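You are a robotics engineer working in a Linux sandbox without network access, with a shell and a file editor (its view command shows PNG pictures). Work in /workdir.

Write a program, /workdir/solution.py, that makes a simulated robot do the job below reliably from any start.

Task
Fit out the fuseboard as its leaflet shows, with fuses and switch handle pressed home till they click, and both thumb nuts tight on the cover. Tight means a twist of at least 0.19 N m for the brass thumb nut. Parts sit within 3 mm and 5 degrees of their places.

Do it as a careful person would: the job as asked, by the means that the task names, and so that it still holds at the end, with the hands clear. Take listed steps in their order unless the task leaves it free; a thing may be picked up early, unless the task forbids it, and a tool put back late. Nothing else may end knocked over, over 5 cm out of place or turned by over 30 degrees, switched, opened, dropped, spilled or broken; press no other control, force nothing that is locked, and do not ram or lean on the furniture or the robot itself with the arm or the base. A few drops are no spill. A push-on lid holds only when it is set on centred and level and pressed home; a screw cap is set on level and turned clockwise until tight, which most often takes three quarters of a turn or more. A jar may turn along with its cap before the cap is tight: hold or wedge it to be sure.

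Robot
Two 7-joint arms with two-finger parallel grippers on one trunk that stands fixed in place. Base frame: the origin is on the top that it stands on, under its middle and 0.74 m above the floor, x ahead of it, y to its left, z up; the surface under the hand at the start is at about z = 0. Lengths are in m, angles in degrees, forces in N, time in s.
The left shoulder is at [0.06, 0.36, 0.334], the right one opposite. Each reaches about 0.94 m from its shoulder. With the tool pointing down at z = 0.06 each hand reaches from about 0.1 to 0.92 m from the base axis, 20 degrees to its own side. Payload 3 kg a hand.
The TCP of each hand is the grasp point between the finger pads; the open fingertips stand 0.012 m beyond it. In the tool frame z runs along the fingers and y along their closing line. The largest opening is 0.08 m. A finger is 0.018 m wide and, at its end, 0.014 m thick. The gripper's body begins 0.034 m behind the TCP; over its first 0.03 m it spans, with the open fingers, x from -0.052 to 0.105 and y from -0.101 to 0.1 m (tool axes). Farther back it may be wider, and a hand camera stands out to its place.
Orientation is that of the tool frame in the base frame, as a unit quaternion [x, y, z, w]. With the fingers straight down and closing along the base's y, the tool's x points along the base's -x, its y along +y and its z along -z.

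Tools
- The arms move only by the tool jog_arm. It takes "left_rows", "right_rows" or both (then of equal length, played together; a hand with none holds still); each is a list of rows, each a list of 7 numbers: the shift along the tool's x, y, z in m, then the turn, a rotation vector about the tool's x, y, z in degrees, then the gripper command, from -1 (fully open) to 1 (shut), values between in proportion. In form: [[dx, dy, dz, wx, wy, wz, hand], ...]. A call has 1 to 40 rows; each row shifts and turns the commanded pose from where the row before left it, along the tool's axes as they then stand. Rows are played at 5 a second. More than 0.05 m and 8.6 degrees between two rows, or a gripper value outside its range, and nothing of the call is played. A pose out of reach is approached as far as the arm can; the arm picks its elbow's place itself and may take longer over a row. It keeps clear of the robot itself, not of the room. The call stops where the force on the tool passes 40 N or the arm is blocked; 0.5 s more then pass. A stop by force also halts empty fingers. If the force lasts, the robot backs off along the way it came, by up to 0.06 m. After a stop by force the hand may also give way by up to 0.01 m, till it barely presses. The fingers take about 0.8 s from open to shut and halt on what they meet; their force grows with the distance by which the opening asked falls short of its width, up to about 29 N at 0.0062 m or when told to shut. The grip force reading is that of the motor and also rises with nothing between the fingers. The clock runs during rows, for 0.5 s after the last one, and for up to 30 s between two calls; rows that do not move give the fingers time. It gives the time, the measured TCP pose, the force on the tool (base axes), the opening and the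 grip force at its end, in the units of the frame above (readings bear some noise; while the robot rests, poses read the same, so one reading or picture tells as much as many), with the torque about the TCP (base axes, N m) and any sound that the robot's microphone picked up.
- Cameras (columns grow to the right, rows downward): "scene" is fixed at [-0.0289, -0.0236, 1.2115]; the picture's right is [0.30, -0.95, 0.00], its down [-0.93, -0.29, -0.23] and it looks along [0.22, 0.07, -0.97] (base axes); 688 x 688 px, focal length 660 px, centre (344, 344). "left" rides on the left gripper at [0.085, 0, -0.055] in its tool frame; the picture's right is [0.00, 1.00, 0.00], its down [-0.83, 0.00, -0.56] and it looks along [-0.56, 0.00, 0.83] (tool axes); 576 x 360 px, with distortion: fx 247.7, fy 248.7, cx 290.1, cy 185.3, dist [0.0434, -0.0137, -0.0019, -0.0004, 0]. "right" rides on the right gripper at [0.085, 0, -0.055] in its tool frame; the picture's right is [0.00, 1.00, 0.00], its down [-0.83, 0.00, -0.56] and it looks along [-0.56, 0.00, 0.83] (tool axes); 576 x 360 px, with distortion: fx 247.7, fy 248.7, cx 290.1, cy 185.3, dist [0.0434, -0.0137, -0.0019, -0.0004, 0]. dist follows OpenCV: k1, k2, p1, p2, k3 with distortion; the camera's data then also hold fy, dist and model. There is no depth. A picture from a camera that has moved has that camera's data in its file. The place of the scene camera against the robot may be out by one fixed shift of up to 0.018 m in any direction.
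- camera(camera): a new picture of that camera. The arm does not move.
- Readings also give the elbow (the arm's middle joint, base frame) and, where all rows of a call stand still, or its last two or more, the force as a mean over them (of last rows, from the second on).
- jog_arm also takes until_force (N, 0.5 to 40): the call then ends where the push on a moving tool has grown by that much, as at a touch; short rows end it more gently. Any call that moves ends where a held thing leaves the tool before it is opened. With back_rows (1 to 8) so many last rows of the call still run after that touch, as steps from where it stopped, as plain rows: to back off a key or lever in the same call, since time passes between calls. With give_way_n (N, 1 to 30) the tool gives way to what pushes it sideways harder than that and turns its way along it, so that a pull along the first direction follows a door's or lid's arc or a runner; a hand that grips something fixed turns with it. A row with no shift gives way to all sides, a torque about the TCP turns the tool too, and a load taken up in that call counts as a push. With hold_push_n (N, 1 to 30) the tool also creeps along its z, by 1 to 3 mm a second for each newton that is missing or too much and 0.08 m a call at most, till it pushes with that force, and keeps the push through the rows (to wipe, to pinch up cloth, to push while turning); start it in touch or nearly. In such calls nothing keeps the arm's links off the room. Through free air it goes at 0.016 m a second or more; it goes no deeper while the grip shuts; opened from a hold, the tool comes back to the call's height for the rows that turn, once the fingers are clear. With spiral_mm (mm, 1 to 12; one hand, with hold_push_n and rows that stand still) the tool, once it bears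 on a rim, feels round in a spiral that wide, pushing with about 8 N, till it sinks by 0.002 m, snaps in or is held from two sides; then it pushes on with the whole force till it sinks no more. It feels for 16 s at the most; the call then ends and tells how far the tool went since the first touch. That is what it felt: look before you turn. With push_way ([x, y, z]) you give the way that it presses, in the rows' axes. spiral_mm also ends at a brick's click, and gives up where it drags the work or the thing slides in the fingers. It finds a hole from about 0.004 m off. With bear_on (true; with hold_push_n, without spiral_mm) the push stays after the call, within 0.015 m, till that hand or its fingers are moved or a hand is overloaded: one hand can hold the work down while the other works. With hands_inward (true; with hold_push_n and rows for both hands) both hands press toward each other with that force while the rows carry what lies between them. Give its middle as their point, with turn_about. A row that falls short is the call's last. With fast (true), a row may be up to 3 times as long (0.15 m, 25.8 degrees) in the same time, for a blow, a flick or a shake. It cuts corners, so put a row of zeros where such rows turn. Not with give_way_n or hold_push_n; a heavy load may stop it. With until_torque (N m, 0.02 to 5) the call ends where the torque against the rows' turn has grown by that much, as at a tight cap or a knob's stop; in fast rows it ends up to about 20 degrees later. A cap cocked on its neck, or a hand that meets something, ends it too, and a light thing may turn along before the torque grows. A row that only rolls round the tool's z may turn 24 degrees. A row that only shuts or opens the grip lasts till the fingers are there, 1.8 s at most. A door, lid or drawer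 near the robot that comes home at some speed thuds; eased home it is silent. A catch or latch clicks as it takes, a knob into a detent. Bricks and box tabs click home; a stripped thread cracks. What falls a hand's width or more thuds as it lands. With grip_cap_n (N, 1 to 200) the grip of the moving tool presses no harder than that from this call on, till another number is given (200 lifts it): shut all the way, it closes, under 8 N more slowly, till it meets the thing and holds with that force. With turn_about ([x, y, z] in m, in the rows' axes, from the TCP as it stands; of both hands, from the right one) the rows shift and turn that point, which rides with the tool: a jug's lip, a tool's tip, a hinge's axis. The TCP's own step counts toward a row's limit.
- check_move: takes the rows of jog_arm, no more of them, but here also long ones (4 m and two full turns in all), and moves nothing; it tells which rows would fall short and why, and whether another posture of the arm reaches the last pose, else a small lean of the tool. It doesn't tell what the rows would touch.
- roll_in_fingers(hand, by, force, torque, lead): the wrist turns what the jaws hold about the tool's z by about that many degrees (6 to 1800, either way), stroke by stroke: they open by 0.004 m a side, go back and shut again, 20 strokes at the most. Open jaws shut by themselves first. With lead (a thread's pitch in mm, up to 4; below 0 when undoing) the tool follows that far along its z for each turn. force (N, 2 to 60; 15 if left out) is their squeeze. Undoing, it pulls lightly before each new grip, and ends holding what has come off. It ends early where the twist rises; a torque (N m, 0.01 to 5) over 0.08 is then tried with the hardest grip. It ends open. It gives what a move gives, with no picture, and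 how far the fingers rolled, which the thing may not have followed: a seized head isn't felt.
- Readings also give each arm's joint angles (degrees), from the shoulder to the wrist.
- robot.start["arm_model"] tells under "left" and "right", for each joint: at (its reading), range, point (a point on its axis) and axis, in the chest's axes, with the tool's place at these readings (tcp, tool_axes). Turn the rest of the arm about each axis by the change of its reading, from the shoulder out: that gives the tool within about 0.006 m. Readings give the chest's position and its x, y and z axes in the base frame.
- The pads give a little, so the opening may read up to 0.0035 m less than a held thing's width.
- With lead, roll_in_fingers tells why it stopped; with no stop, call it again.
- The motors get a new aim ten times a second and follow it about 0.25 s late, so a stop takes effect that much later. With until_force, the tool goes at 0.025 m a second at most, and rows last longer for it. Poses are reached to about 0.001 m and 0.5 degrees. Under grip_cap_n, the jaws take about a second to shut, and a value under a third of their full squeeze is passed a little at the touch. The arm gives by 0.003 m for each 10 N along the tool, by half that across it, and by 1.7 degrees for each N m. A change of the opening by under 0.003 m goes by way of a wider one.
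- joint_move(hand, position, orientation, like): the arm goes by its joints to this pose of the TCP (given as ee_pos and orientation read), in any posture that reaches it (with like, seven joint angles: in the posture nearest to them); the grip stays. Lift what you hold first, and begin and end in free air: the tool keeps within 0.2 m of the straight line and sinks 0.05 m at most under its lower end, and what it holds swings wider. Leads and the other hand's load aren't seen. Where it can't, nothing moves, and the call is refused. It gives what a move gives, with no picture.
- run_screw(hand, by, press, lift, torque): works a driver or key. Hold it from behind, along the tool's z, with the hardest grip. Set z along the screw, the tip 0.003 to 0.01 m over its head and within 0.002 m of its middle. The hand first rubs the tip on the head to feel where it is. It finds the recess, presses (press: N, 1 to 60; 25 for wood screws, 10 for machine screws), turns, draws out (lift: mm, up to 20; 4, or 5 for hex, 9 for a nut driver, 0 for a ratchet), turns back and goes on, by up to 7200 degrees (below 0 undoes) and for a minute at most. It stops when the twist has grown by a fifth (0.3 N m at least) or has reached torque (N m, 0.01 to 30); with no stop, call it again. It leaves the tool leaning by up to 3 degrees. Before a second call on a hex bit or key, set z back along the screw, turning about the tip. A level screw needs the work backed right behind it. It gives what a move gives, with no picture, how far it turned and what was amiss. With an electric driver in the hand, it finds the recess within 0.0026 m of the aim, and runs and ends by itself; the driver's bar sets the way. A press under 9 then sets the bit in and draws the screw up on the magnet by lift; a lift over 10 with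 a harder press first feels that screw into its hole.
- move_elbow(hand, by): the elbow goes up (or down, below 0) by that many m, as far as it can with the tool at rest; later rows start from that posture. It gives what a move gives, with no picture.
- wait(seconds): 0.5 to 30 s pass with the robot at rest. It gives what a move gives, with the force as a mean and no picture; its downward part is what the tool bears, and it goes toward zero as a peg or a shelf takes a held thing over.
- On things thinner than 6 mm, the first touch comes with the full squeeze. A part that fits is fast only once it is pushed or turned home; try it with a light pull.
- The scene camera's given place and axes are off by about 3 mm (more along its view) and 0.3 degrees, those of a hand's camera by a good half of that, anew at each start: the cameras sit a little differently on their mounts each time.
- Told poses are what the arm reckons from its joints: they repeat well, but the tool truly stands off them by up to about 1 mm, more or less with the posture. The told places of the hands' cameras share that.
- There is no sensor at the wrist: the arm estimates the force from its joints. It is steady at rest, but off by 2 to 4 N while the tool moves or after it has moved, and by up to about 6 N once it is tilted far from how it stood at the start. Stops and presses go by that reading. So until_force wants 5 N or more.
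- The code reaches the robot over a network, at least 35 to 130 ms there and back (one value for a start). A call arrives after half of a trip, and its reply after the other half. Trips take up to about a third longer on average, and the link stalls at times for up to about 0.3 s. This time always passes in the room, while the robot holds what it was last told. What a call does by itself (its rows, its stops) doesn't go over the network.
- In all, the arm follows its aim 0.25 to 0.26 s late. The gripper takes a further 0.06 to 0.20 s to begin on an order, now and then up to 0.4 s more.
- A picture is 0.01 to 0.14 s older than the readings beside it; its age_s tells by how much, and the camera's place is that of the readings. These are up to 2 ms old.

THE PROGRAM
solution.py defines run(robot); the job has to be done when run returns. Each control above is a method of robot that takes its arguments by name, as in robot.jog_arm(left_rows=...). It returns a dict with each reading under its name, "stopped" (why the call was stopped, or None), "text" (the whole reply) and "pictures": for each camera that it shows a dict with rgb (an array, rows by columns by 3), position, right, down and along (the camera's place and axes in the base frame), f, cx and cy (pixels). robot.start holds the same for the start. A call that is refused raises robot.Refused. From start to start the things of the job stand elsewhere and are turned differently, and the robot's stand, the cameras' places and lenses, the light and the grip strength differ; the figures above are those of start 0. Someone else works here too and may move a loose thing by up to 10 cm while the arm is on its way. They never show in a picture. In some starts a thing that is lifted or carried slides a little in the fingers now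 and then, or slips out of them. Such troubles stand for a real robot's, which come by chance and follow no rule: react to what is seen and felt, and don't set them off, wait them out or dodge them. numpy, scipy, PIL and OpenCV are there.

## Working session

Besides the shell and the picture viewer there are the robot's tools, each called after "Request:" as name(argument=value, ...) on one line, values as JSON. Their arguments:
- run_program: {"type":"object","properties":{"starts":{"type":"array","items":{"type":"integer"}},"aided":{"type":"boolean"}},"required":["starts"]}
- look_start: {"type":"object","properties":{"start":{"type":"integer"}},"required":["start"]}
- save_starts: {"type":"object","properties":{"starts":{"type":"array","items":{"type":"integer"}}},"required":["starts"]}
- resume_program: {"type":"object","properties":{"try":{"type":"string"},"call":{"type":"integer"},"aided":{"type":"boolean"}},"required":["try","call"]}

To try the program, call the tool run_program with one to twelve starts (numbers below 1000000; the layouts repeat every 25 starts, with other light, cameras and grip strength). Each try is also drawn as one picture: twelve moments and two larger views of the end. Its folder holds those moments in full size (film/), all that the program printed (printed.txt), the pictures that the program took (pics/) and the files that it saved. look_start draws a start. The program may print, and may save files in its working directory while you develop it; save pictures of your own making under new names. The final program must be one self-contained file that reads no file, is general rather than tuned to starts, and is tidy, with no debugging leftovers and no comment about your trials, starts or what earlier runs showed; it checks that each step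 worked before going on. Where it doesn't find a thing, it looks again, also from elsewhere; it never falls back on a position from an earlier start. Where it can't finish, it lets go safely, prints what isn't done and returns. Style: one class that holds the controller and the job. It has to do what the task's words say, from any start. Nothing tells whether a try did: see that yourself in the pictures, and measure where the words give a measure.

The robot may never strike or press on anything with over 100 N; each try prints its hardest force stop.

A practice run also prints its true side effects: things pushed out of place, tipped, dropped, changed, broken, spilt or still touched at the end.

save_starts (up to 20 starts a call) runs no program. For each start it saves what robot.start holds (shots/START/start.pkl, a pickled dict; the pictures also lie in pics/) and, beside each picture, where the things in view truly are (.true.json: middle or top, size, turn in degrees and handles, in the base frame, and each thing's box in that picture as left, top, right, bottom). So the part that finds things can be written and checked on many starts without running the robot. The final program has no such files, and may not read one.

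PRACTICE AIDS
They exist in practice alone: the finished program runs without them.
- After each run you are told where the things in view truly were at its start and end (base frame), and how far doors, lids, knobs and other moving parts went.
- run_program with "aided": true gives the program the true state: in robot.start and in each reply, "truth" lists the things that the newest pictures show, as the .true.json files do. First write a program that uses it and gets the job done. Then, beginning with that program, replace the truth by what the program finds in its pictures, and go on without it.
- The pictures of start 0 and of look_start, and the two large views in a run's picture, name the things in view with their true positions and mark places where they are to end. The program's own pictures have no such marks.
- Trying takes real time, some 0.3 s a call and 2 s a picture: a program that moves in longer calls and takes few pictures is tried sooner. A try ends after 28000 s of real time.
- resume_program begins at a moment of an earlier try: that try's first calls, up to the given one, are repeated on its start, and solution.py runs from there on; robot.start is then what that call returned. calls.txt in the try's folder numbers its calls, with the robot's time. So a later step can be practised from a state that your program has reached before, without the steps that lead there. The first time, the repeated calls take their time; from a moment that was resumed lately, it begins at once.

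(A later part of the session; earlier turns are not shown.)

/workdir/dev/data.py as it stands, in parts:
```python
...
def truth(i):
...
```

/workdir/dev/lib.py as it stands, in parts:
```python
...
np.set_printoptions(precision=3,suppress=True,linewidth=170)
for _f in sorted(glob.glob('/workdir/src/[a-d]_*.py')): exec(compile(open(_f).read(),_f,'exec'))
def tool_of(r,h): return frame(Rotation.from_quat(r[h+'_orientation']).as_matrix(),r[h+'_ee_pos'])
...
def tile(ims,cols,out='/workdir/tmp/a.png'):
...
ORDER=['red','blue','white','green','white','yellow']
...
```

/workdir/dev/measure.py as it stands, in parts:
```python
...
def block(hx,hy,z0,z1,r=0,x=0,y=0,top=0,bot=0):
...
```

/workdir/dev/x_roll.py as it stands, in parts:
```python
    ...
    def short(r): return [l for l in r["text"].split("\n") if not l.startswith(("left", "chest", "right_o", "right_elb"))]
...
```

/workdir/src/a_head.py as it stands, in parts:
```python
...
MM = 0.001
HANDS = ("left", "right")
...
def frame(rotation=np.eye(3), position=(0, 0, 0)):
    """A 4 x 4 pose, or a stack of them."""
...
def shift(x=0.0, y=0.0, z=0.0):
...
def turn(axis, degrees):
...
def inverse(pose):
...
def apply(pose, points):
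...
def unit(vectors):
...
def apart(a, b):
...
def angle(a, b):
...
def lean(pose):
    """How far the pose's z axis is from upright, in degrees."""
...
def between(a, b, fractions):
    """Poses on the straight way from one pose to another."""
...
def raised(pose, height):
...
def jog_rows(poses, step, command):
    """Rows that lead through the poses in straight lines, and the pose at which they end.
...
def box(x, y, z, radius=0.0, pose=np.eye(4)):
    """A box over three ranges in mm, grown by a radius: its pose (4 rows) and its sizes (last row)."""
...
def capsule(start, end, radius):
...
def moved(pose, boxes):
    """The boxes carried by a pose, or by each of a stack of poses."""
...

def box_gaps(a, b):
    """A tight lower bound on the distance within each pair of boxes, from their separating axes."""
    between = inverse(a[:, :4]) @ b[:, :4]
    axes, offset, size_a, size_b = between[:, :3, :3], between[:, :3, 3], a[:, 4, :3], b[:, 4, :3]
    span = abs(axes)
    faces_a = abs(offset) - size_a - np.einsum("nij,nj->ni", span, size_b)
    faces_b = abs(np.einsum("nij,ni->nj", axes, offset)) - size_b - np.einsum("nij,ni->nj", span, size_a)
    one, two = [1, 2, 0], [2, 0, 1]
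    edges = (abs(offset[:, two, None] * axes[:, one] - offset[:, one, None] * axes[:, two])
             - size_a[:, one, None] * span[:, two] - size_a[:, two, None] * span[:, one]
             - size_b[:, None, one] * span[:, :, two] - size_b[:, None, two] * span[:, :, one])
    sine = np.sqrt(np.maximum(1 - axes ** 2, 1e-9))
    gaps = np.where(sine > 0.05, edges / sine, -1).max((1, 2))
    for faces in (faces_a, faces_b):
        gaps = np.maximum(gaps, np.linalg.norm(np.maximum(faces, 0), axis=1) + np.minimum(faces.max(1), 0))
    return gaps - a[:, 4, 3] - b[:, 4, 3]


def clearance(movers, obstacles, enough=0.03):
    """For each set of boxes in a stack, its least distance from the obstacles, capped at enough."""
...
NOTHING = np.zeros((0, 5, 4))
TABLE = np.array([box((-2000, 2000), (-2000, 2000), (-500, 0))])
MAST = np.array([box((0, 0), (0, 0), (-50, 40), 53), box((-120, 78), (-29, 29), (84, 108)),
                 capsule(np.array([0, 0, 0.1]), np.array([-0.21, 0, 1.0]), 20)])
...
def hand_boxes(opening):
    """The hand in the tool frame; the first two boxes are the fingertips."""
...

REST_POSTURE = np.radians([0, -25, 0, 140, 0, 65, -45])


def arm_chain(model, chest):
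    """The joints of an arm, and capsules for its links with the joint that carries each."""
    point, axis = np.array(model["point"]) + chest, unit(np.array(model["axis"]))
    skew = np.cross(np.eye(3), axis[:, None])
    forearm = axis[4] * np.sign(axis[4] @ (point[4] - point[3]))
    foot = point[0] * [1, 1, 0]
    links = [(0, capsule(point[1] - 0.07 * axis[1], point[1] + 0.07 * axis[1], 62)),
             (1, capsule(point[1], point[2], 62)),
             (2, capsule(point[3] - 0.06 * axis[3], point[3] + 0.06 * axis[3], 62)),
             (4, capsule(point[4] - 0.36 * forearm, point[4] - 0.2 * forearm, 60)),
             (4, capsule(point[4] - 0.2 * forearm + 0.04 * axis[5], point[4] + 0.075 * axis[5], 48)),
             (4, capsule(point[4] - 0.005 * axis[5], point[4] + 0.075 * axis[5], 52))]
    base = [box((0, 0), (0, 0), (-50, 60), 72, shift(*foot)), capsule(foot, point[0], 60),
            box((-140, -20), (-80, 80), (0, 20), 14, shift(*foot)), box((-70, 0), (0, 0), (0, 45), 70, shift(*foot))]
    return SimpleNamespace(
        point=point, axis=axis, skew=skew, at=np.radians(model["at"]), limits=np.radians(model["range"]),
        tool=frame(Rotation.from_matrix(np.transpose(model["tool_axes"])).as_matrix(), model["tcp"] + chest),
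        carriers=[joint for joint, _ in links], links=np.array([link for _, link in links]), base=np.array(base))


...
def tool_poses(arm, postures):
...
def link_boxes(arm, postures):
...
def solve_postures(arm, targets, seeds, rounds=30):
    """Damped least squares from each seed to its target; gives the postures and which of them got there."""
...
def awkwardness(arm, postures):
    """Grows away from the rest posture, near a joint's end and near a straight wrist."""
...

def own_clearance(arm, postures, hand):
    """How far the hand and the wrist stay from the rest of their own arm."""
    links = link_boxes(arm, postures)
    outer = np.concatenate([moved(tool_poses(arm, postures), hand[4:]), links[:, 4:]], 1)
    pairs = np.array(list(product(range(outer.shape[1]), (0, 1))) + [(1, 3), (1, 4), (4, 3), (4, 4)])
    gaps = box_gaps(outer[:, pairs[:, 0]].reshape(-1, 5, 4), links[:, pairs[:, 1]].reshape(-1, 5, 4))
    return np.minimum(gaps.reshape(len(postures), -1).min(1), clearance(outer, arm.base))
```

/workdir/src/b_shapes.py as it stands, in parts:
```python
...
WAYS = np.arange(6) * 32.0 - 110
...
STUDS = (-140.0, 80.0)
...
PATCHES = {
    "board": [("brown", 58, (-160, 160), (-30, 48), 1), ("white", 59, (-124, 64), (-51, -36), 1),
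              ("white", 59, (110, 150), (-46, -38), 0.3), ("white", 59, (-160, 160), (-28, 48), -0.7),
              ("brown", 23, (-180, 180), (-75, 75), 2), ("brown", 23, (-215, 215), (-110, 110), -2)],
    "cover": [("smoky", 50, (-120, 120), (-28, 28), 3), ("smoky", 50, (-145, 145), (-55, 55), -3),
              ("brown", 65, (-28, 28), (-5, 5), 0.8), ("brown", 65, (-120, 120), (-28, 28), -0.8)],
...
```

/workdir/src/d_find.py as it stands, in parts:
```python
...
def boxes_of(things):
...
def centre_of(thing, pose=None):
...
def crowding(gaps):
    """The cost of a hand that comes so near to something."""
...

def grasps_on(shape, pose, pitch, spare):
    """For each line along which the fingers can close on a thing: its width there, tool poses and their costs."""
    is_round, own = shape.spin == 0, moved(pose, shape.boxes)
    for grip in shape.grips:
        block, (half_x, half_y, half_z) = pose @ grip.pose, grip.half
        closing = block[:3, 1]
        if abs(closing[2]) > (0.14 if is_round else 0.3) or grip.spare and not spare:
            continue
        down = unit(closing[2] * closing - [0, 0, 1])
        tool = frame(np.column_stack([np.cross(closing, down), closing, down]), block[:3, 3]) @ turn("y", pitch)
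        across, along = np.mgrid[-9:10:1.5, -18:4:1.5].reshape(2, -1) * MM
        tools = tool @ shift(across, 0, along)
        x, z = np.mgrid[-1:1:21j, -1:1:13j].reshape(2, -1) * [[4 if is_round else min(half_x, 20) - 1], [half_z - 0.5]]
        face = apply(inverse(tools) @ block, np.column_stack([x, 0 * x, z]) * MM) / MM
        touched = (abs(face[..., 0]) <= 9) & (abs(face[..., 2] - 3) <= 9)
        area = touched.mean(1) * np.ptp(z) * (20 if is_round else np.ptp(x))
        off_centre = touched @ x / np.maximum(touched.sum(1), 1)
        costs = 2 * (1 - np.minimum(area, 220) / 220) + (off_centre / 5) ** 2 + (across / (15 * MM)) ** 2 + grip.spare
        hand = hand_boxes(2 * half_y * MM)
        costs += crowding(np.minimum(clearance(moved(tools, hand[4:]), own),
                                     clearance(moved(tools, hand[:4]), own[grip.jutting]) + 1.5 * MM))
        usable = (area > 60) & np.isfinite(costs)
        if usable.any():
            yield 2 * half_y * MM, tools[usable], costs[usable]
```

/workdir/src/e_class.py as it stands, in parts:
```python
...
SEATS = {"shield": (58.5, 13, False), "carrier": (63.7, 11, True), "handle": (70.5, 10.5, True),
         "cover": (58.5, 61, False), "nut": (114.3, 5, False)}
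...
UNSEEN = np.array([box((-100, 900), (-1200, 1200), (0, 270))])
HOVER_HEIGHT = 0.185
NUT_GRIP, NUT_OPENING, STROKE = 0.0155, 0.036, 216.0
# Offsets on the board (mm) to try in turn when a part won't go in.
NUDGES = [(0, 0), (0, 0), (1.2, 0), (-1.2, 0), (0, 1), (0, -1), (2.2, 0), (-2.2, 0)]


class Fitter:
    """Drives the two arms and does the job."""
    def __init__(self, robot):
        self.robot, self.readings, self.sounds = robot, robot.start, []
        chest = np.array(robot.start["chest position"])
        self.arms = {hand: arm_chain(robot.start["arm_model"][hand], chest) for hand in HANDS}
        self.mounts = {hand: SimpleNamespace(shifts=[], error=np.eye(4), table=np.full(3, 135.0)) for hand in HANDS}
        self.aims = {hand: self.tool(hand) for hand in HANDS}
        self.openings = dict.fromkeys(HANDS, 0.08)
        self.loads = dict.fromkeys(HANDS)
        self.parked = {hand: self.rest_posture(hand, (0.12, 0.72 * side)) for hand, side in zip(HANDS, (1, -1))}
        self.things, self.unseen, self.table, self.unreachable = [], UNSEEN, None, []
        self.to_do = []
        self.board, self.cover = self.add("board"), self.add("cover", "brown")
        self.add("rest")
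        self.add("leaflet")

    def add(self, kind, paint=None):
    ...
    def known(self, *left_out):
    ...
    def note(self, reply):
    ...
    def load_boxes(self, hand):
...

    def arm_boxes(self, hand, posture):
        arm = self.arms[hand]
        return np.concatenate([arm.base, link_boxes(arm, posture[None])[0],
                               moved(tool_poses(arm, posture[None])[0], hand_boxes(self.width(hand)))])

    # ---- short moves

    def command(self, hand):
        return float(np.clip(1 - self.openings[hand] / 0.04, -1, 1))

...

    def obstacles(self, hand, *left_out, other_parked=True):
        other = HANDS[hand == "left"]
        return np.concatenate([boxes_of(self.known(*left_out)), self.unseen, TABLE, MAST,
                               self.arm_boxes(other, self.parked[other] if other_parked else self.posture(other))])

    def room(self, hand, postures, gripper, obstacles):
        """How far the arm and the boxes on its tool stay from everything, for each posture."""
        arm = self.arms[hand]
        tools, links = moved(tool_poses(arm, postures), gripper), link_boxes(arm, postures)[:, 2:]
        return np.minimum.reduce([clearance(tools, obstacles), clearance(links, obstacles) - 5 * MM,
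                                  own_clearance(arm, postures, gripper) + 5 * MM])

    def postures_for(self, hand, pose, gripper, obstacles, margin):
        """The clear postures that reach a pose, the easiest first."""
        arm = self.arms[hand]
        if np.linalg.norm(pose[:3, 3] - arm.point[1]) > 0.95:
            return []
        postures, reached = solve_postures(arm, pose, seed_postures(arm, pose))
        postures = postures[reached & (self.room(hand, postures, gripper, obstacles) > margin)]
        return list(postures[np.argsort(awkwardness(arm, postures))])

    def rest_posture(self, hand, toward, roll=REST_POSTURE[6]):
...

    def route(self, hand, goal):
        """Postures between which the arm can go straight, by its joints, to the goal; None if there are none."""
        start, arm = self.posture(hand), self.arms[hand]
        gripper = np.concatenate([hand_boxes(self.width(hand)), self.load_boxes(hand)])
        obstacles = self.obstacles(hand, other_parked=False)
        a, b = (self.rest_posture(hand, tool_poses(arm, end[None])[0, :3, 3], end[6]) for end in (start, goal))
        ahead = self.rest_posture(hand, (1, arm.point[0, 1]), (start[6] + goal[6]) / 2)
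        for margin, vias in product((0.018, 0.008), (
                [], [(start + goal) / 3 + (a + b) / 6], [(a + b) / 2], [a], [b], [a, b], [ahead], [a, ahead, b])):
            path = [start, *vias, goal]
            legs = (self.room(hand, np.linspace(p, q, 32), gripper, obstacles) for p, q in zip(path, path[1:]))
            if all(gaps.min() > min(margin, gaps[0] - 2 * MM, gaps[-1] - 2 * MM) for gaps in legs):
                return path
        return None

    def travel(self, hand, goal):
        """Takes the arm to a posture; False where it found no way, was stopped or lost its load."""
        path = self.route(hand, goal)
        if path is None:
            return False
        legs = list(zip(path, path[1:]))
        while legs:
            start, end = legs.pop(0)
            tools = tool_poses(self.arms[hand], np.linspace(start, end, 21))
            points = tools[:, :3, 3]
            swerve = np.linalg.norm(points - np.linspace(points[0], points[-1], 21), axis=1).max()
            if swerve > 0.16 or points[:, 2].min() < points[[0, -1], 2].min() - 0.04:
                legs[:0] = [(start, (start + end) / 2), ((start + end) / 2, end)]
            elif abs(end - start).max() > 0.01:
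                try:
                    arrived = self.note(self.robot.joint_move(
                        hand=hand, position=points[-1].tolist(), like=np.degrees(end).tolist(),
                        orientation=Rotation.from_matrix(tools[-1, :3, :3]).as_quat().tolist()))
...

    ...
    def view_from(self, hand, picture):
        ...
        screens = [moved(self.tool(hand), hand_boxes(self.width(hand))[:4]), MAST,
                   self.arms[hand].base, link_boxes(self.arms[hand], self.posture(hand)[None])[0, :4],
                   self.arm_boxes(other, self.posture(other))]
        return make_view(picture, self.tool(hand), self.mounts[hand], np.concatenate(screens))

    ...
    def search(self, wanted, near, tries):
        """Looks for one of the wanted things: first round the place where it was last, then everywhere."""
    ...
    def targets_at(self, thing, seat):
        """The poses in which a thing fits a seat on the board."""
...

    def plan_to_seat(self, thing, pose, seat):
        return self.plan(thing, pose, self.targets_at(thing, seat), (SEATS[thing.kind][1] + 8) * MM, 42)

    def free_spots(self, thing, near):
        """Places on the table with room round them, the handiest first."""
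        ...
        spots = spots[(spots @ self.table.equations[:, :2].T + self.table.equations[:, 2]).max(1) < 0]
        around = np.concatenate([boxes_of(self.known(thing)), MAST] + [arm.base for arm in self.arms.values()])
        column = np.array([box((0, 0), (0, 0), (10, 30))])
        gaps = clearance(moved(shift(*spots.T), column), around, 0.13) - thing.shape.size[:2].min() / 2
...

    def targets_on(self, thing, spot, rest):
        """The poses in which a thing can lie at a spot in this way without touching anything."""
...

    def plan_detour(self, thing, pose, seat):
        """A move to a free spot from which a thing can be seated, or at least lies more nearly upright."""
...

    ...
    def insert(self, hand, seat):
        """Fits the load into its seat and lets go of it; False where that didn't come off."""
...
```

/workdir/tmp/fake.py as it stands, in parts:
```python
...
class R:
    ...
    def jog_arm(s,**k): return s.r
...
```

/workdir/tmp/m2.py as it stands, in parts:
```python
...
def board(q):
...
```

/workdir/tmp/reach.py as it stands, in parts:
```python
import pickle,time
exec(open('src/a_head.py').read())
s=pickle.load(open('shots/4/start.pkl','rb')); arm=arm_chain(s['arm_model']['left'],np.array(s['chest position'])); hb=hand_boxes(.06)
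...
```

```bash
cd /workdir; cat > tmp/ed.py <<'E'
def sub(f,a,b,n=1):
    f='/workdir/src/'+f if '/' not in f else f
    s=open(f).read(); assert s.count(a)>=1,(f,a[:70]); open(f,'w').write(s.replace(a,b) if n==0 else s.replace(a,b,n))
def method(name,new,f='/workdir/src/e_class.py',ind='    '):
    "replace a def (up to the next def/comment at the same level)"
    import re
    s=open(f).read(); m=re.search(r'^%sdef %s\(.*?(?=^%s(def |# ----)|^(def|class) |^# ----|^[A-Z]|\Z)'%(ind,name,ind),s,re.S|re.M); assert m,name
    old=m.group(0); tail=old[len(old.rstrip('\n')):]
    open(f,'w').write(s[:m.start()]+(new.strip('\n')+tail if new.strip() else '')+s[m.end():])
def func(name,new,f): method(name,new,'/workdir/src/'+f,'')
E
python - <<'E'
import sys; sys.path.insert(0,'tmp')
from ed import *
sub('a_head.py','''def box_gaps(a, b):''','''def grown(boxes, by):
    """The boxes with a larger radius, or a smaller one as far as they have any."""
    boxes = boxes.copy()
    boxes[..., 4, 3] = np.maximum(boxes[..., 4, 3] + by, 0)
    return boxes


def box_gaps(a, b):''')
sub('a_head.py','''REST_POSTURE = np.radians([0, -25, 0, 140, 0, 65, -45])
''','''REST_POSTURE = np.radians([0, -25, 0, 140, 0, 65, -45])
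# The robot refuses to come nearer than this to its fixed parts, and about half as near to the other arm.
KEEP_OFF = 0.03
''')
sub('a_head.py','''    base = [box((0, 0), (0, 0), (-50, 60), 72, shift(*foot)), capsule(foot, point[0], 60),
''','''    links.append((0, capsule(foot, point[0], 60)))
    base = [box((0, 0), (0, 0), (-50, 100), 72, shift(*foot)),
''')
sub('a_head.py','''    links = [(0, capsule(point[1] - 0.07''','''    links = [(0, capsule(foot, point[0], 60)), (0, capsule(point[1] - 0.07''')
sub('a_head.py','''    links.append((0, capsule(foot, point[0], 60)))
''','')
sub('a_head.py','''    links = [(0, capsule(foot, point[0], 60)), (0, capsule(point[1] - 0.07''','''    links = [(0, capsule(foot, point[0], 60)),
             (0, capsule(point[1] - 0.07''')
func('own_clearance','''
def own_clearance(arm, postures, hand):
    """How far the hand and the wrist stay from the rest of their own arm, and from the room kept round its base."""
    links = link_boxes(arm, postures)
    outer = np.concatenate([moved(tool_poses(arm, postures), hand), links[:, 5:]], 1)
    pairs = np.array(list(product(range(4, outer.shape[1]), (1, 2))) + [(5, 4), (5, 5), (8, 4), (8, 5)])
    gaps = box_gaps(outer[:, pairs[:, 0]].reshape(-1, 5, 4), links[:, pairs[:, 1]].reshape(-1, 5, 4))
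    fixed = np.concatenate([grown(arm.base, KEEP_OFF), grown(arm.links[:1], KEEP_OFF / 2)])
    return np.minimum(gaps.reshape(len(postures), -1).min(1) + 5 * MM, clearance(outer, fixed))
''','a_head.py')
func('grasps_on','''
def grasps_on(shape, pose, pitch, makeshift):
    """For each line along which the fingers can close on a thing: tool poses, their costs and the thing's width.

    Makeshift grasps use the spare grips too, and may close askew, so that the thing turns into line with the
    fingers: span is the opening that clears it before that, and holds say where it is in the fingers afterwards.
    """
    is_round, own = shape.spin == 0, moved(pose, shape.boxes)
    for grip in shape.grips:
        block, (half_x, half_y, half_z) = pose @ grip.pose, grip.half
        closing, width = block[:3, 1], 2 * half_y * MM
        if abs(closing[2]) > (0.14 if is_round else 0.3) or grip.spare and not makeshift:
            continue
        down = unit(closing[2] * closing - [0, 0, 1])
        tool = frame(np.column_stack([np.cross(closing, down), closing, down]), block[:3, 3]) @ turn("y", pitch)
        across, along = np.mgrid[-9:10:1.5, -18:4:1.5].reshape(2, -1) * MM
        tools = tool @ shift(across, 0, along)
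        x, z = np.mgrid[-1:1:21j, -1:1:13j].reshape(2, -1) * [[4 if is_round else min(half_x, 20) - 1], [half_z - 0.5]]
        face = apply(inverse(tools) @ block, np.column_stack([x, 0 * x, z]) * MM) / MM
        touched = (abs(face[..., 0]) <= 9) & (abs(face[..., 2] - 3) <= 9)
        area = touched.mean(1) * np.ptp(z) * (20 if is_round else np.ptp(x))
        off_centre = touched @ x / np.maximum(touched.sum(1), 1)
        costs = 2 * (1 - np.minimum(area, 220) / 220) + (off_centre / 5) ** 2 + (across / (15 * MM)) ** 2 + grip.spare
        hand = hand_boxes(width)
        costs += crowding(np.minimum(clearance(moved(tools, hand[4:]), own),
                                     clearance(moved(tools, hand[:4]), own[grip.jutting]) + 1.5 * MM))
        usable = (area > 60) & np.isfinite(costs)
        tools, costs = tools[usable], costs[usable]
        for skew in (0, 12, -12, 24, -24, 36, -36) if makeshift and not is_round else (0,):
            radians = np.radians(abs(skew))
            span = width / np.cos(radians) + np.tan(radians) * (0.018 + 0.0003 * abs(pitch))
            if usable.any() and span < 0.07:
                turned = frame(turn("z", skew)[:3, :3] @ tools[:, :3, :3], tools[:, :3, 3])
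                tight = clearance(moved(turned, hand_boxes(span + 0.005)), own) < 1 * MM if skew else False
                yield SimpleNamespace(tools=turned, holds=inverse(tools) @ pose, width=width, span=span,
                                      costs=np.where(tight, np.inf, costs + (skew != 0) + abs(skew) / 20))
''','d_find.py')

E='e_class.py'
sub(E,'''NUT_GRIP, NUT_OPENING, STROKE = 0.0155, 0.036, 216.0
# Offsets on the board (mm) to try in turn when a part won't go in.
NUDGES = [(0, 0), (0, 0), (1.2, 0), (-1.2, 0), (0, 1), (0, -1), (2.2, 0), (-2.2, 0)]
''','''PITCHES = sorted({0.0, *np.outer([1, -1], [10, 20, 28, 33, 40, 48, 52, 56]).ravel()}, key=abs)
# A nut: its foot's height on the board once it bears on the cover, the height of the TCP and the opening
# while it is turned, the degrees that run it down with some to spare, and the twist to be felt at the end.
NUT_DOWN, NUT_GRIP, NUT_OPENING, NUT_TURNS, NUT_TWIST = 0.1085, 0.1245, 0.034, 2350, 0.21
''')
sub(E,'''        self.parked = {hand: self.rest_posture(hand, (0.12, 0.72 * side)) for hand, side in zip(HANDS, (1, -1))}
        self.things, self.unseen, self.table, self.unreachable = [], UNSEEN, None, []
        self.to_do = []
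''','''        self.parked = {hand: self.parking(hand) for hand in HANDS}
        self.things, self.to_do, self.unseen, self.table = [], [], UNSEEN, None
        self.unreachable, self.memo = [], {}
''')
method('arm_boxes','''
    def arm_boxes(self, hand, posture):
        arm = self.arms[hand]
        return np.concatenate([link_boxes(arm, posture[None])[0],
                               moved(tool_poses(arm, posture[None])[0], hand_boxes(self.width(hand)))])

    def body_boxes(self):
        return np.concatenate([MAST] + [arm.base for arm in self.arms.values()])
''')
method('glide','''
    def jog(self, hand, rows, end, **options):
        """Plays rows that should bring the tool to an end pose; False where it was stopped or fell short."""
        arrived = all(self.note(self.robot.jog_arm(**{hand + "_rows": rows[first:first + 40]}, **options))
                      for first in range(0, len(rows), 40))
        give = 0.005 + 0.0006 * np.linalg.norm(self.readings[hand + "_wrist_force"])
        arrived = arrived and apart(self.tool(hand), end) < give and angle(self.tool(hand), end) < 6
        self.aims[hand] = end if arrived else self.tool(hand)
        return arrived

    def glide(self, hand, *poses, step=0.03, **options):
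        """Moves the tool through the poses in straight lines."""
        return self.jog(hand, *jog_rows([self.aims[hand], *poses], step, self.command(hand)), **options)

    def roll(self, hand, opening, degrees):
        """Sets the fingers, and then turns the tool about its own axis, clockwise if positive."""
        self.openings[hand], count = opening, int(np.ceil(abs(degrees) / 24))
        rows = [[0] * 5 + [step, self.command(hand)] for step in [0] + [round(degrees / count, 1)] * count]
        return self.jog(hand, rows, self.aims[hand] @ turn("z", rows[-1][5] * count))
''')
method('obstacles','''
    def obstacles(self, hand, *left_out, other_parked=True):
        other = HANDS[hand == "left"]
        other_arm = self.arm_boxes(other, self.parked[other] if other_parked else self.posture(other))
        return np.concatenate([boxes_of(self.known(*left_out)), self.unseen, TABLE, grown(other_arm, KEEP_OFF / 2),
                               grown(np.concatenate([MAST, self.arms[other].base]), KEEP_OFF)])
''')
method('room','''
    def room(self, hand, postures, opening, load, obstacles):
        """How far the arm, the hand and its load stay from everything, for each posture."""
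        arm, gripper = self.arms[hand], hand_boxes(opening)
        tools, links = tool_poses(arm, postures), link_boxes(arm, postures)[:, 3:]
        gaps = [clearance(moved(tools, gripper), obstacles), clearance(links, obstacles) - 5 * MM,
                own_clearance(arm, postures, gripper)]
        if len(load):
            bare = np.concatenate([grown(obstacles, -KEEP_OFF / 2), arm.base, arm.links[:1]])
            gaps.append(clearance(moved(tools, load), bare))
        return np.min(gaps, axis=0)
''')
sub(E,'def postures_for(self, hand, pose, gripper, obstacles, margin)','def postures_for(self, hand, pose, opening, load, obstacles, margin)')
sub(E,'self.room(hand, postures, gripper, obstacles) > margin','self.room(hand, postures, opening, load, obstacles) > margin')
sub(E,'''    def route(self, hand, goal):''','''    def parking(self, hand, point=None):
        """A posture out to the arm's side; given a point, the shoulder's housing is turned out of its way too."""
        posture = self.rest_posture(hand, (0.12, 2 * self.arms[hand].point[0, 1]))
        if point is not None:
            swing = (self.rest_posture(hand, point)[0] - posture[0] + np.pi / 2) % np.pi - np.pi / 2
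            shoulder = np.clip(posture[0] + swing, -2.7, 2.7)
            posture[:6] = shoulder, 0, posture[0] - shoulder, np.radians(125), 0, np.radians(55)
        return posture

    def route(self, hand, goal):''')
sub(E,'''        gripper = np.concatenate([hand_boxes(self.width(hand)), self.load_boxes(hand)])
        obstacles = self.obstacles(hand, other_parked=False)
''','''        setting = self.width(hand), self.load_boxes(hand), self.obstacles(hand, other_parked=False)
''')
sub(E,'self.room(hand, np.linspace(p, q, 32), gripper, obstacles)','self.room(hand, np.linspace(p, q, 32), *setting)')
sub(E,'''        path = self.route(hand, goal)
        if path is None:''','''        if self.tool(hand)[2, 3] < HOVER_HEIGHT - 0.02:
            self.glide(hand, raised(self.aims[hand], HOVER_HEIGHT - self.aims[hand][2, 3]), until_force=15)
        path = self.route(hand, goal)
        if path is None:''')
sub(E,'''MAST,
                   self.arms[hand].base, link_boxes(self.arms[hand], self.posture(hand)[None])[0, :4],
                   self.arm_boxes(other, self.posture(other))]''','''self.body_boxes(),
                   self.arm_boxes(hand, self.posture(hand))[:5], self.arm_boxes(other, self.posture(other))]''')
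sub(E,'''        gripper = np.concatenate([hand_boxes(self.width(hand)), self.load_boxes(hand)])
        for pose in poses:
            for posture in self.postures_for(hand, pose, gripper, self.obstacles(hand), 0.015)[:1]:''','''        setting = self.width(hand), self.load_boxes(hand), self.obstacles(hand)
        for pose in poses:
            for posture in self.postures_for(hand, pose, *setting, 0.012)[:1]:''')
method('descent','''
    def hovers(self, low, height):
        """Poses at this height above a low one: straight back or up, else away from the nearer base and tilted."""
        outward = min(((low[:3, 3] - arm.point[0]) * [1, 1, 0] for arm in self.arms.values()), key=np.linalg.norm)
        backward = np.array([0, 0, 1]) - low[:3, 2]
        yield shift(*backward / backward[2] * height) @ low
        yield raised(low, height)
        for aside, (out, tilt) in product((0, 50, -50), ((0.06, 0), (0.12, 0), (0.04, 20), (0.1, 30))):
            way = turn("z", aside)[:3, :3] @ unit(outward)
            tilted = Rotation.from_rotvec(np.cross([0, 0, 1], way) * np.radians(tilt)).as_matrix()
            yield frame(tilted @ low[:3, :3], low[:3, 3] + way * out + [0, 0, height])

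    def descent(self, hand, pose, rise, opening, load, obstacles):
        """A way down to a tool pose, straight for the last rise: the hover above it, and what it all costs."""
        if any(hand == other and apart(pose, missed) < 0.02 and angle(pose, missed) < 7
               for other, missed in self.unreachable):
            return None
        arm, low = self.arms[hand], raised(pose, rise)
        hanging = (pose[2, 3] - moved(pose, load)[:, 2, 3] + load[:, 4, 2]).max(initial=0.012)
        height = max(HOVER_HEIGHT, 0.14 + hanging, low[2, 3] + 0.03) - low[2, 3]

        def follow(posture, start, end, carried):
            postures, reached = solve_postures(arm, between(start, end, np.linspace(0, 1, 7)),
                                               np.tile(posture, (7, 1)), 20)
            smooth = reached.all() and abs(np.diff(postures, axis=0)).max() < 0.4
            gaps = self.room(hand, postures, opening, carried, obstacles) if smooth else np.zeros(1)
            return postures, gaps

        for posture in self.postures_for(hand, pose, opening, NOTHING, obstacles, 2 * MM)[:2]:
            lower, gaps = follow(posture, pose, low, NOTHING)
            for style, hover in enumerate(self.hovers(low, height) if gaps.min() > 2 * MM else ()):
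                upper, gaps = follow(lower[-1], low, hover, load)
                if gaps.min() > 2 * MM and gaps[-1] > 0.012:
                    cost = 0.5 * awkwardness(arm, np.vstack([lower, upper])).max() + 0.1 * min(style, 4)
                    return SimpleNamespace(pose=pose, low=low, hover=hover, posture=upper[-1], cost=cost)
        return None
''')
method('plan','''
    def remembered(self, key, pose, work_out):
        """Saves working out the same thing twice within one round of planning."""
        key = (key, *pose[:3].round(4).ravel())
        if key not in self.memo:
            self.memo[key] = work_out()
        return self.memo[key]

    def free_grasps(self, thing, pose, pitch, makeshift, around):
        """The grasps on a thing that leave room for the hand, with the best few tool poses of each."""
        grasps = []
        for grasp in grasps_on(thing.shape, pose, pitch, makeshift):
            tight, roomy = (crowding(clearance(moved(grasp.tools, hand_boxes(grasp.span + gap)), around, 0.01)) + cost
                            for gap, cost in ((0.005, 0.7), (0.011, 0)))
            costs = grasp.costs + np.minimum(tight, roomy) + abs(pitch) / 20
            few = np.argsort(costs)[:min(40, np.isfinite(costs).sum())]
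            if len(few):
                grasp.openings = grasp.span + np.where(tight < roomy, 0.005, 0.011)[few]
                grasp.tools, grasp.holds, grasp.costs = grasp.tools[few], grasp.holds[few], costs[few]
                grasps.append(grasp)
        return grasps

    def plan(self, thing, pose, targets, rise, most_slant, makeshift=False):
        """The cheapest way to take a thing from a pose to one of the targets: hand, grasp and both descents."""
        around = np.concatenate([boxes_of(self.known(thing)), TABLE, grown(self.body_boxes(), KEEP_OFF)])
        obstacles = {hand: self.obstacles(hand, thing) for hand in HANDS}
        best, hopeless = SimpleNamespace(cost=np.inf), SimpleNamespace(cost=np.inf)

        def way_down(hand, tool, height, opening, hold):
            load = moved(hold, thing.shape.boxes)
            return self.remembered((hand, opening), tool, lambda: self.descent(
                hand, tool, height, opening, load, obstacles[hand])) or hopeless

        for pitch in PITCHES:
            if abs(pitch) / 20 + 0.5 > best.cost:
                break
            options = []
            for grasp, target in product(self.remembered((pitch, makeshift, id(thing)), pose, lambda: self.free_grasps(
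                    thing, pose, pitch, makeshift, around)), targets):
                places = target @ inverse(grasp.holds)
                slant = 180 - lean(places[0])
                if slant < most_slant and grasp.costs[0] + 0.3 < best.cost:
                    gaps = clearance(moved(places, hand_boxes(grasp.width + 0.011)), around, 0.01)
                    costs = grasp.costs + crowding(gaps) + (slant / 45) ** 2
                    options.append((costs.min(), grasp, costs.argmin(), target))
            for (cost, grasp, k, target), hand in product(sorted(options, key=lambda option: option[0]), HANDS):
                cost += 0.3 * self.is_parked(hand)
                if cost + 0.3 < best.cost:
                    hold = grasp.holds[k]
                    pick = way_down(hand, grasp.tools[k], 0.04, grasp.openings[k], hold)
                    if cost + pick.cost + 0.15 < best.cost:
                        cost += pick.cost + way_down(hand, target @ inverse(hold), rise, grasp.width + 0.011, hold).cost
                        if cost < best.cost:
                            best = SimpleNamespace(cost=cost, hand=hand, pick=pick, hold=hold, width=grasp.width,
                                                   span=grasp.span, opening=grasp.openings[k], target=target)
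        return None if best is hopeless or np.isinf(best.cost) else best
''')
sub(E,'''        best, hopeless = SimpleNamespace(cost=np.inf), SimpleNamespace(cost=np.inf)''','''        best = hopeless = SimpleNamespace(cost=np.inf)''')
sub(E,'None if best is hopeless or np.isinf(best.cost) else best','None if best is hopeless else best')
method('park','''
    def is_parked(self, hand):
        return abs(self.posture(hand) - self.parked[hand])[:6].max() < 0.25

    def park(self, hand):
        return self.is_parked(hand) or self.travel(hand, self.parked[hand])
''')
method('plan_to_seat','''
    def plan_to_seat(self, thing, pose, seat, most_slant=30):
        return self.plan(thing, pose, self.targets_at(thing, seat), (SEATS[thing.kind][1] + 8) * MM, most_slant)
''')
sub(E,'''np.concatenate([boxes_of(self.known(thing)), MAST] + [arm.base for arm in self.arms.values()])
        column''','''np.concatenate([boxes_of(self.known(thing)), self.body_boxes()])
        column''')
method('plan_detour','''
    def plan_righting(self, thing, pose, seat, spots):
        """A move to one of the spots that turns a thing more nearly upright; if upright, it can be seated from there."""
        flat = thing.kind == "shield" and lean(pose) > 135
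        for rest, spot in product(thing.shape.rests, spots):
            if lean(rest) < 1 or lean(rest) < lean(pose) - 45 and not flat:
                plan = self.plan(thing, pose, self.targets_on(thing, spot, rest), 0.03, 68)
                if plan and (lean(rest) > 1 or self.plan_to_seat(thing, plan.target, seat)):
                    return plan
        return None

    def plan_shifting(self, thing, pose, seat, spots):
        """A move, by any grasp that will do, to a spot where a thing lies as before but can be got at."""
        rest = shift(z=-apply(pose, thing.shape.corners)[:, 2].min()) @ pose
        for spot in spots:
            targets = list(self.targets_on(thing, spot, rest))
            for _ in range(4):
                plan = self.plan(thing, pose, targets, 0.03, 68, makeshift=True)
                if plan is None:
                    break
                if self.plan_to_seat(thing, plan.target, seat) or self.plan_righting(thing, plan.target, seat, [spot]):
                    return plan
                targets = [target for target in targets if angle(target, plan.target) > 40]
        return None

    def plan_next_move(self, things, seat):
        """One of the things and a plan for it: straight to the seat if there is a good one, else by way of the table."""
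        for stage, thing in product(range(4), things):
            for hand, arm in self.arms.items():
                if np.linalg.norm((centre_of(thing) - arm.point[0])[:2]) < 0.28:
                    self.parked[hand] = self.parking(hand, centre_of(thing))
            self.memo.clear()
            if stage in (0, 3):
                plan = self.plan_to_seat(thing, thing.pose, seat, 45 if stage else 30)
            else:
                planner = self.plan_righting if stage == 1 else self.plan_shifting
                plan = planner(thing, thing.pose, seat, self.free_spots(thing, centre_of(thing)))
            if plan:
                plan.thing, plan.direct = thing, stage in (0, 3)
                return plan
        return None
''')
E
cat > tmp/t6.py <<'E'
import sys; sys.path.insert(0,'dev')
from lib import *
exec(open('src/e_class.py').read())
def world(i):
    st=pickle.load(open(f'shots/{i}/start.pkl','rb')); f=Fitter(SimpleNamespace(start=st)); f.unseen=NOTHING
    for k,p,pose in pickle.load(open(f'tmp/world{i}.pkl','rb')):
        t=[t for t in f.things if t.kind==k][0] if k in PATCHES else f.add(k,p); t.pose=pose
    if i==13: [t for t in f.things if t.kind=='carrier' and lean(t.pose)>170][0].pose=shift(.056,.197)@turn('z',[t for t in truth(13) if abs(t['centre'][0]-.056)<.002][0]['yaw'])
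    f.readings=dict(st)
    f.table=ConvexHull(np.vstack([apply(t.pose,t.shape.corners)[:,:2] for t in f.known()]))
    for h in HANDS: f.readings[h+'_joint angles']=np.degrees(f.parked[h])
    return f
def steps():
    return [(k,c,shift(x*MM,0,SEATS[k][0]*MM)) for k in('shield','carrier') for c,x in zip(ORDER,WAYS)]+[('handle','orange',shift(.13,0,.0705)),('cover','brown',shift(-.03,0,.0585))]+[('nut','brass',shift(x*MM,0,.1143)) for x in STUDS]
def descr(d):
    sk=angle(d.pick.pose@d.hold,d.thing.pose)
    return '%s%.0f'%(d.hand[0],180-lean(d.pick.pose))+('' if d.direct else '>%.0f w%.0f'%(180-lean(d.target@inverse(d.hold)),d.width*1e3))+(' skew%.0f'%sk)*int(sk>1)+('!%.0f'%d.cost)*int(d.cost>3.5)+(' q5=%.0f'%np.degrees(d.pick.posture[4]))*int(abs(d.pick.posture[4])>1.5)
if __name__=='__main__':
  for i in map(int,sys.argv[1:]):
    f=world(i); s='%2d'%i; t0=time.time(); worst=0
    for k,c,seat in steps():
        ts=sorted([t for t in f.things if t.kind==k and t.paint==c and t.seat is None],key=lambda t:lean(t.pose)>20)
        for n in range(4):
            t1=time.time(); d=f.plan_next_move(ts,seat); worst=max(worst,time.time()-t1); t=d.thing if d else ts[0]
            if d is None: s+=' [%s %s (%.2f,%.2f) lean %.0f FAIL]'%(c,k,*t.pose[:2,3],lean(t.pose)); break
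            for h in HANDS: f.readings[h+'_joint angles']=np.degrees(d.pick.posture if h==d.hand else f.parked[h])
            if d.direct: s+=' '+descr(d); break
            s+=' [%s %s (%.2f,%.2f) l%.0f: %s to (%.2f,%.2f) l%.0f]'%(c[0],k[:2],*t.pose[:2,3],lean(t.pose),descr(d),*d.target[:2,3],lean(d.target)); t.pose=d.target
        t.seat=seat; t.pose=f.board.pose@seat
    print(s,'%.0fs/%.0f'%(time.time()-t0,worst),flush=True)
E
export OMP_NUM_THREADS=1 OPENBLAS_NUM_THREADS=1; (timeout 560 python tmp/t6.py 1 2 4 5 14 > tmp/pa.txt 2>&1 &) ; timeout 560 python tmp/t6.py 9 17 21 19 20 > tmp/pb.txt 2>&1; sleep 15; cat tmp/pa.txt tmp/pb.txt
```

```text
 1 r10 [blue shield (0.14,-0.02) lean 0 FAIL] r0 l0 [w sh (0.50,-0.09) l0: l0>0 w27 to (0.43,-0.35) l0] l0 l0 r0 r0 r0 l0 r20 [y ca (0.16,0.26) l97: r0>0 w41!4 to (0.42,0.37) l97] [y ca (0.42,0.37) l97: r33>64 w41!7 to (0.50,0.35) l0] l0 l0 l0 l10 l0 52s/19
 2 r0 r10!4 r10 [g sh (0.23,-0.50) l0: r28>28 w27!4 to (0.65,0.03) l0] l0 l10 r10 r0 r10 r0 l0 l0 [y ca (0.33,0.10) l95: r0>0 w23 skew12!4 to (0.59,0.07) l95] [y ca (0.59,0.07) l95: l33>62 w18!5 to (0.55,0.13) l0] l0 r28 r0 r10 [brass nut (0.22,-0.32) lean 0 FAIL] 90s/50
 4 l10 l0 l0 l20!4 [w sh (0.06,-0.20) l0: l0>0 w27 to (0.43,-0.27) l0] l0 r10 l0 r0 r0 [g ca (0.10,0.48) l97: l48>48 w28!8 to (0.41,0.43) l97] [g ca (0.41,0.43) l97: l52>45 w41!6 to (0.47,0.45) l0] l0 l10 r0 r10 l0 l10 l0 34s/9
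 5 r0 r0 r0 l0 l0 r0 [r ca (0.19,0.53) l0: l33>33 w41 to (0.40,-0.20) l0] l0 [b ca (0.27,0.37) l97: r7>7 w28!5 to (0.38,-0.21) l97] [b ca (0.38,-0.21) l97: r52>45 w41!6 to (0.47,-0.20) l0] r0 l28 l0 [w ca (0.24,0.48) l0: l28>28 w18 to (0.40,-0.20) l0] l0 r0 r0 l0 l10 l0 43s/11
14 l20!4 r0 l0 l0 r20 l20!4 l0 l0 r0 l0 l10 [y ca (0.21,0.11) l97: r0>0 w44 to (0.53,0.18) l97] [y ca (0.53,0.18) l97: l33>64 w41!7 to (0.60,0.20) l0] l0 l0 r0 l0 l0 36s/14
 9 r0 r0 r0 r10 r0 [y sh (0.12,-0.07) l0: l33>33 w27!4 to (0.40,-0.22) l0] r10 [r ca (0.28,0.44) l97: r21>21 w28 skew12!8 to (0.52,-0.11) l97] [r ca (0.52,-0.11) l97: r33>64 w41!6 to (0.47,-0.20) l0] r0 l20 l20 l10 l20 l0 r0 l10 r0 r0 50s/17
17 r0 r0 r10 r0 l20!4 r0 l0 r0 l10 [g ca (0.19,0.48) l0: l40>40 w18!4 to (0.43,-0.20) l0] l0 [w ca (0.37,0.41) l97: r10>10 w44!5 to (0.41,-0.20) l97] [w ca (0.41,-0.20) l97: r33>64 w41!6 to (0.47,-0.15) l0] r0 [y ca (0.36,0.50) l97: l7>7 w28!5 to (0.49,-0.18) l97] [y ca (0.49,-0.18) l97: l33>64 w41!7 to (0.40,-0.22) l0] l0 l0 r0 l0 [b nu (0.09,-0.24) l0: l33>33 w25!7 q5=130 to (0.40,-0.22) l0] l0 72s/23
21 l20!4 r0 l10 l10 r0 r0 r0 r0 r0 l10 [w ca (0.15,0.51) l0: l48>48 w18!5 to (0.40,-0.05) l0] r0 [y ca (0.23,0.37) l97: r20>20 w44!5 to (0.41,-0.03) l97] [y ca (0.41,-0.03) l97: l52>45 w41!7 to (0.47,-0.15) l0] l0 [o ha (0.40,-0.35) l0: l0>0 w16 to (0.55,-0.12) l0] r20!5 l10 l10 r10 77s/24
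19 l0 [b sh (0.20,-0.46) l0: r40>40 w27!5 to (0.45,-0.47) l0] r0 r20 [g sh (0.39,-0.33) l0: r10>10 w27 to (0.40,-0.42) l0] r10 [w sh (0.20,-0.29) l0: l0>0 w27 to (0.50,0.03) l0] l0 [y sh (0.49,-0.23) l0: r10>10 w27 to (0.43,-0.45) l0] r10 [r ca (0.19,0.03) l0: r0>0 w18 to (0.50,0.03) l0] r0 r28!5 r0 r0 r0 l0 r10 r0 r0 r0 39s/6
20 r10!4 [blue shield (0.10,-0.04) lean 0 FAIL] r0 l10 [w sh (0.21,-0.30) l0: l10>10 w52 skew24!5 to (0.42,-0.28) l0] l0 l0 r0 r0 r0 [g ca (0.03,0.15) l0: r20>20 w18 to (0.40,0.25) l0] r0 [w ca (0.10,0.08) l0: r40>40 w18!4 to (0.40,0.25) l0] r0 l0 r10 l10 l10 l10 61s/18
```

```bash
cd /workdir; ls; ls src dev tmp | head -150; wc -l src/*.py; cat build.py
```

```text
build.py
dev
pics
runs
shots
solution.py
src
start0
tmp
dev:
base.py
data.py
e1.py
e2.py
e3.py
e4.py
e5.py
e6.py
geo.py
kin0.py
lib.py
measure.py
sum.py
tail.py
x_arm.py
x_fun.py
x_nut.py
x_roll.py
x_self.py

src:
a_head.py
b_shapes.py
c_see.py
d_find.py
e_class.py

tmp:
M.pkl
a.png
b.png
ba.py
big0.pkl
big1.pkl
big10.pkl
big11.pkl
big12.pkl
big13.pkl
big14.pkl
big15.pkl
big16.pkl
big17.pkl
big18.pkl
big19.pkl
big2.pkl
big20.pkl
big21.pkl
big22.pkl
big23.pkl
big24.pkl
big3.pkl
big4.pkl
big5.pkl
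big6.pkl
big7.pkl
big8.pkl
big9.pkl
c.png
col.py
crops.py
ed.py
fake.py
h.png
lay.png
leaf.py
m0.png
m1.png
m1.py
m2.png
m2.py
m3.png
m3.py
m4.png
mm.py
mont.py
n.png
o1.py
o1.txt
o2.py
o2.txt
offL.npy
ov.py
pa.txt
pb.txt
pk.py
pole.py
qb.pkl
qb2.pkl
reach.py
s.png
src_bak1
t1.py
t2.py
t3.py
t4.py
t5.py
t6.py
t7.py
tr.py
tr2.py
u1.py
u2.py
u3.py
u4.py
v.png
v1.py
v2.py
v3.py
v4.py
v5.py
v6.py
world0.pkl
world1.pkl
world10.pkl
world11.pkl
world12.pkl
world13.pkl
world14.pkl
world15.pkl
world16.pkl
world17.pkl
world18.pkl
world19.pkl
world2.pkl
world20.pkl
world21.pkl
world22.pkl
world23.pkl
world24.pkl
world3.pkl
world4.pkl
world5.pkl
world6.pkl
world7.pkl
world8.pkl
world9.pkl
  286 src/a_head.py
  134 src/b_shapes.py
  240 src/c_see.py
  207 src/d_find.py
  766 src/e_class.py
 1633 total
"""build.py [dev [extra.py] [ckNNNN.pkl]]"""
import sys,glob,base64,zlib,re
s=''.join(open(f).read() for f in sorted(glob.glob('/workdir/src/*.py')))
if len(sys.argv)>1:
    s+=open('/workdir/dev/tail.py').read()
    for a in sys.argv[2:]:
        if a.endswith('.py'): s+='\n'+open(a).read()
        else: s+='\nBLOB=%r\nBLOB_N=%d\n'%(base64.b64encode(zlib.compress(open(a,'rb').read())),int(re.search(r'ck(\d+)',a)[1]))
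compile(s,'s','exec'); open('/workdir/solution.py','w').write(s); print(len(s.splitlines()),'lines')
```

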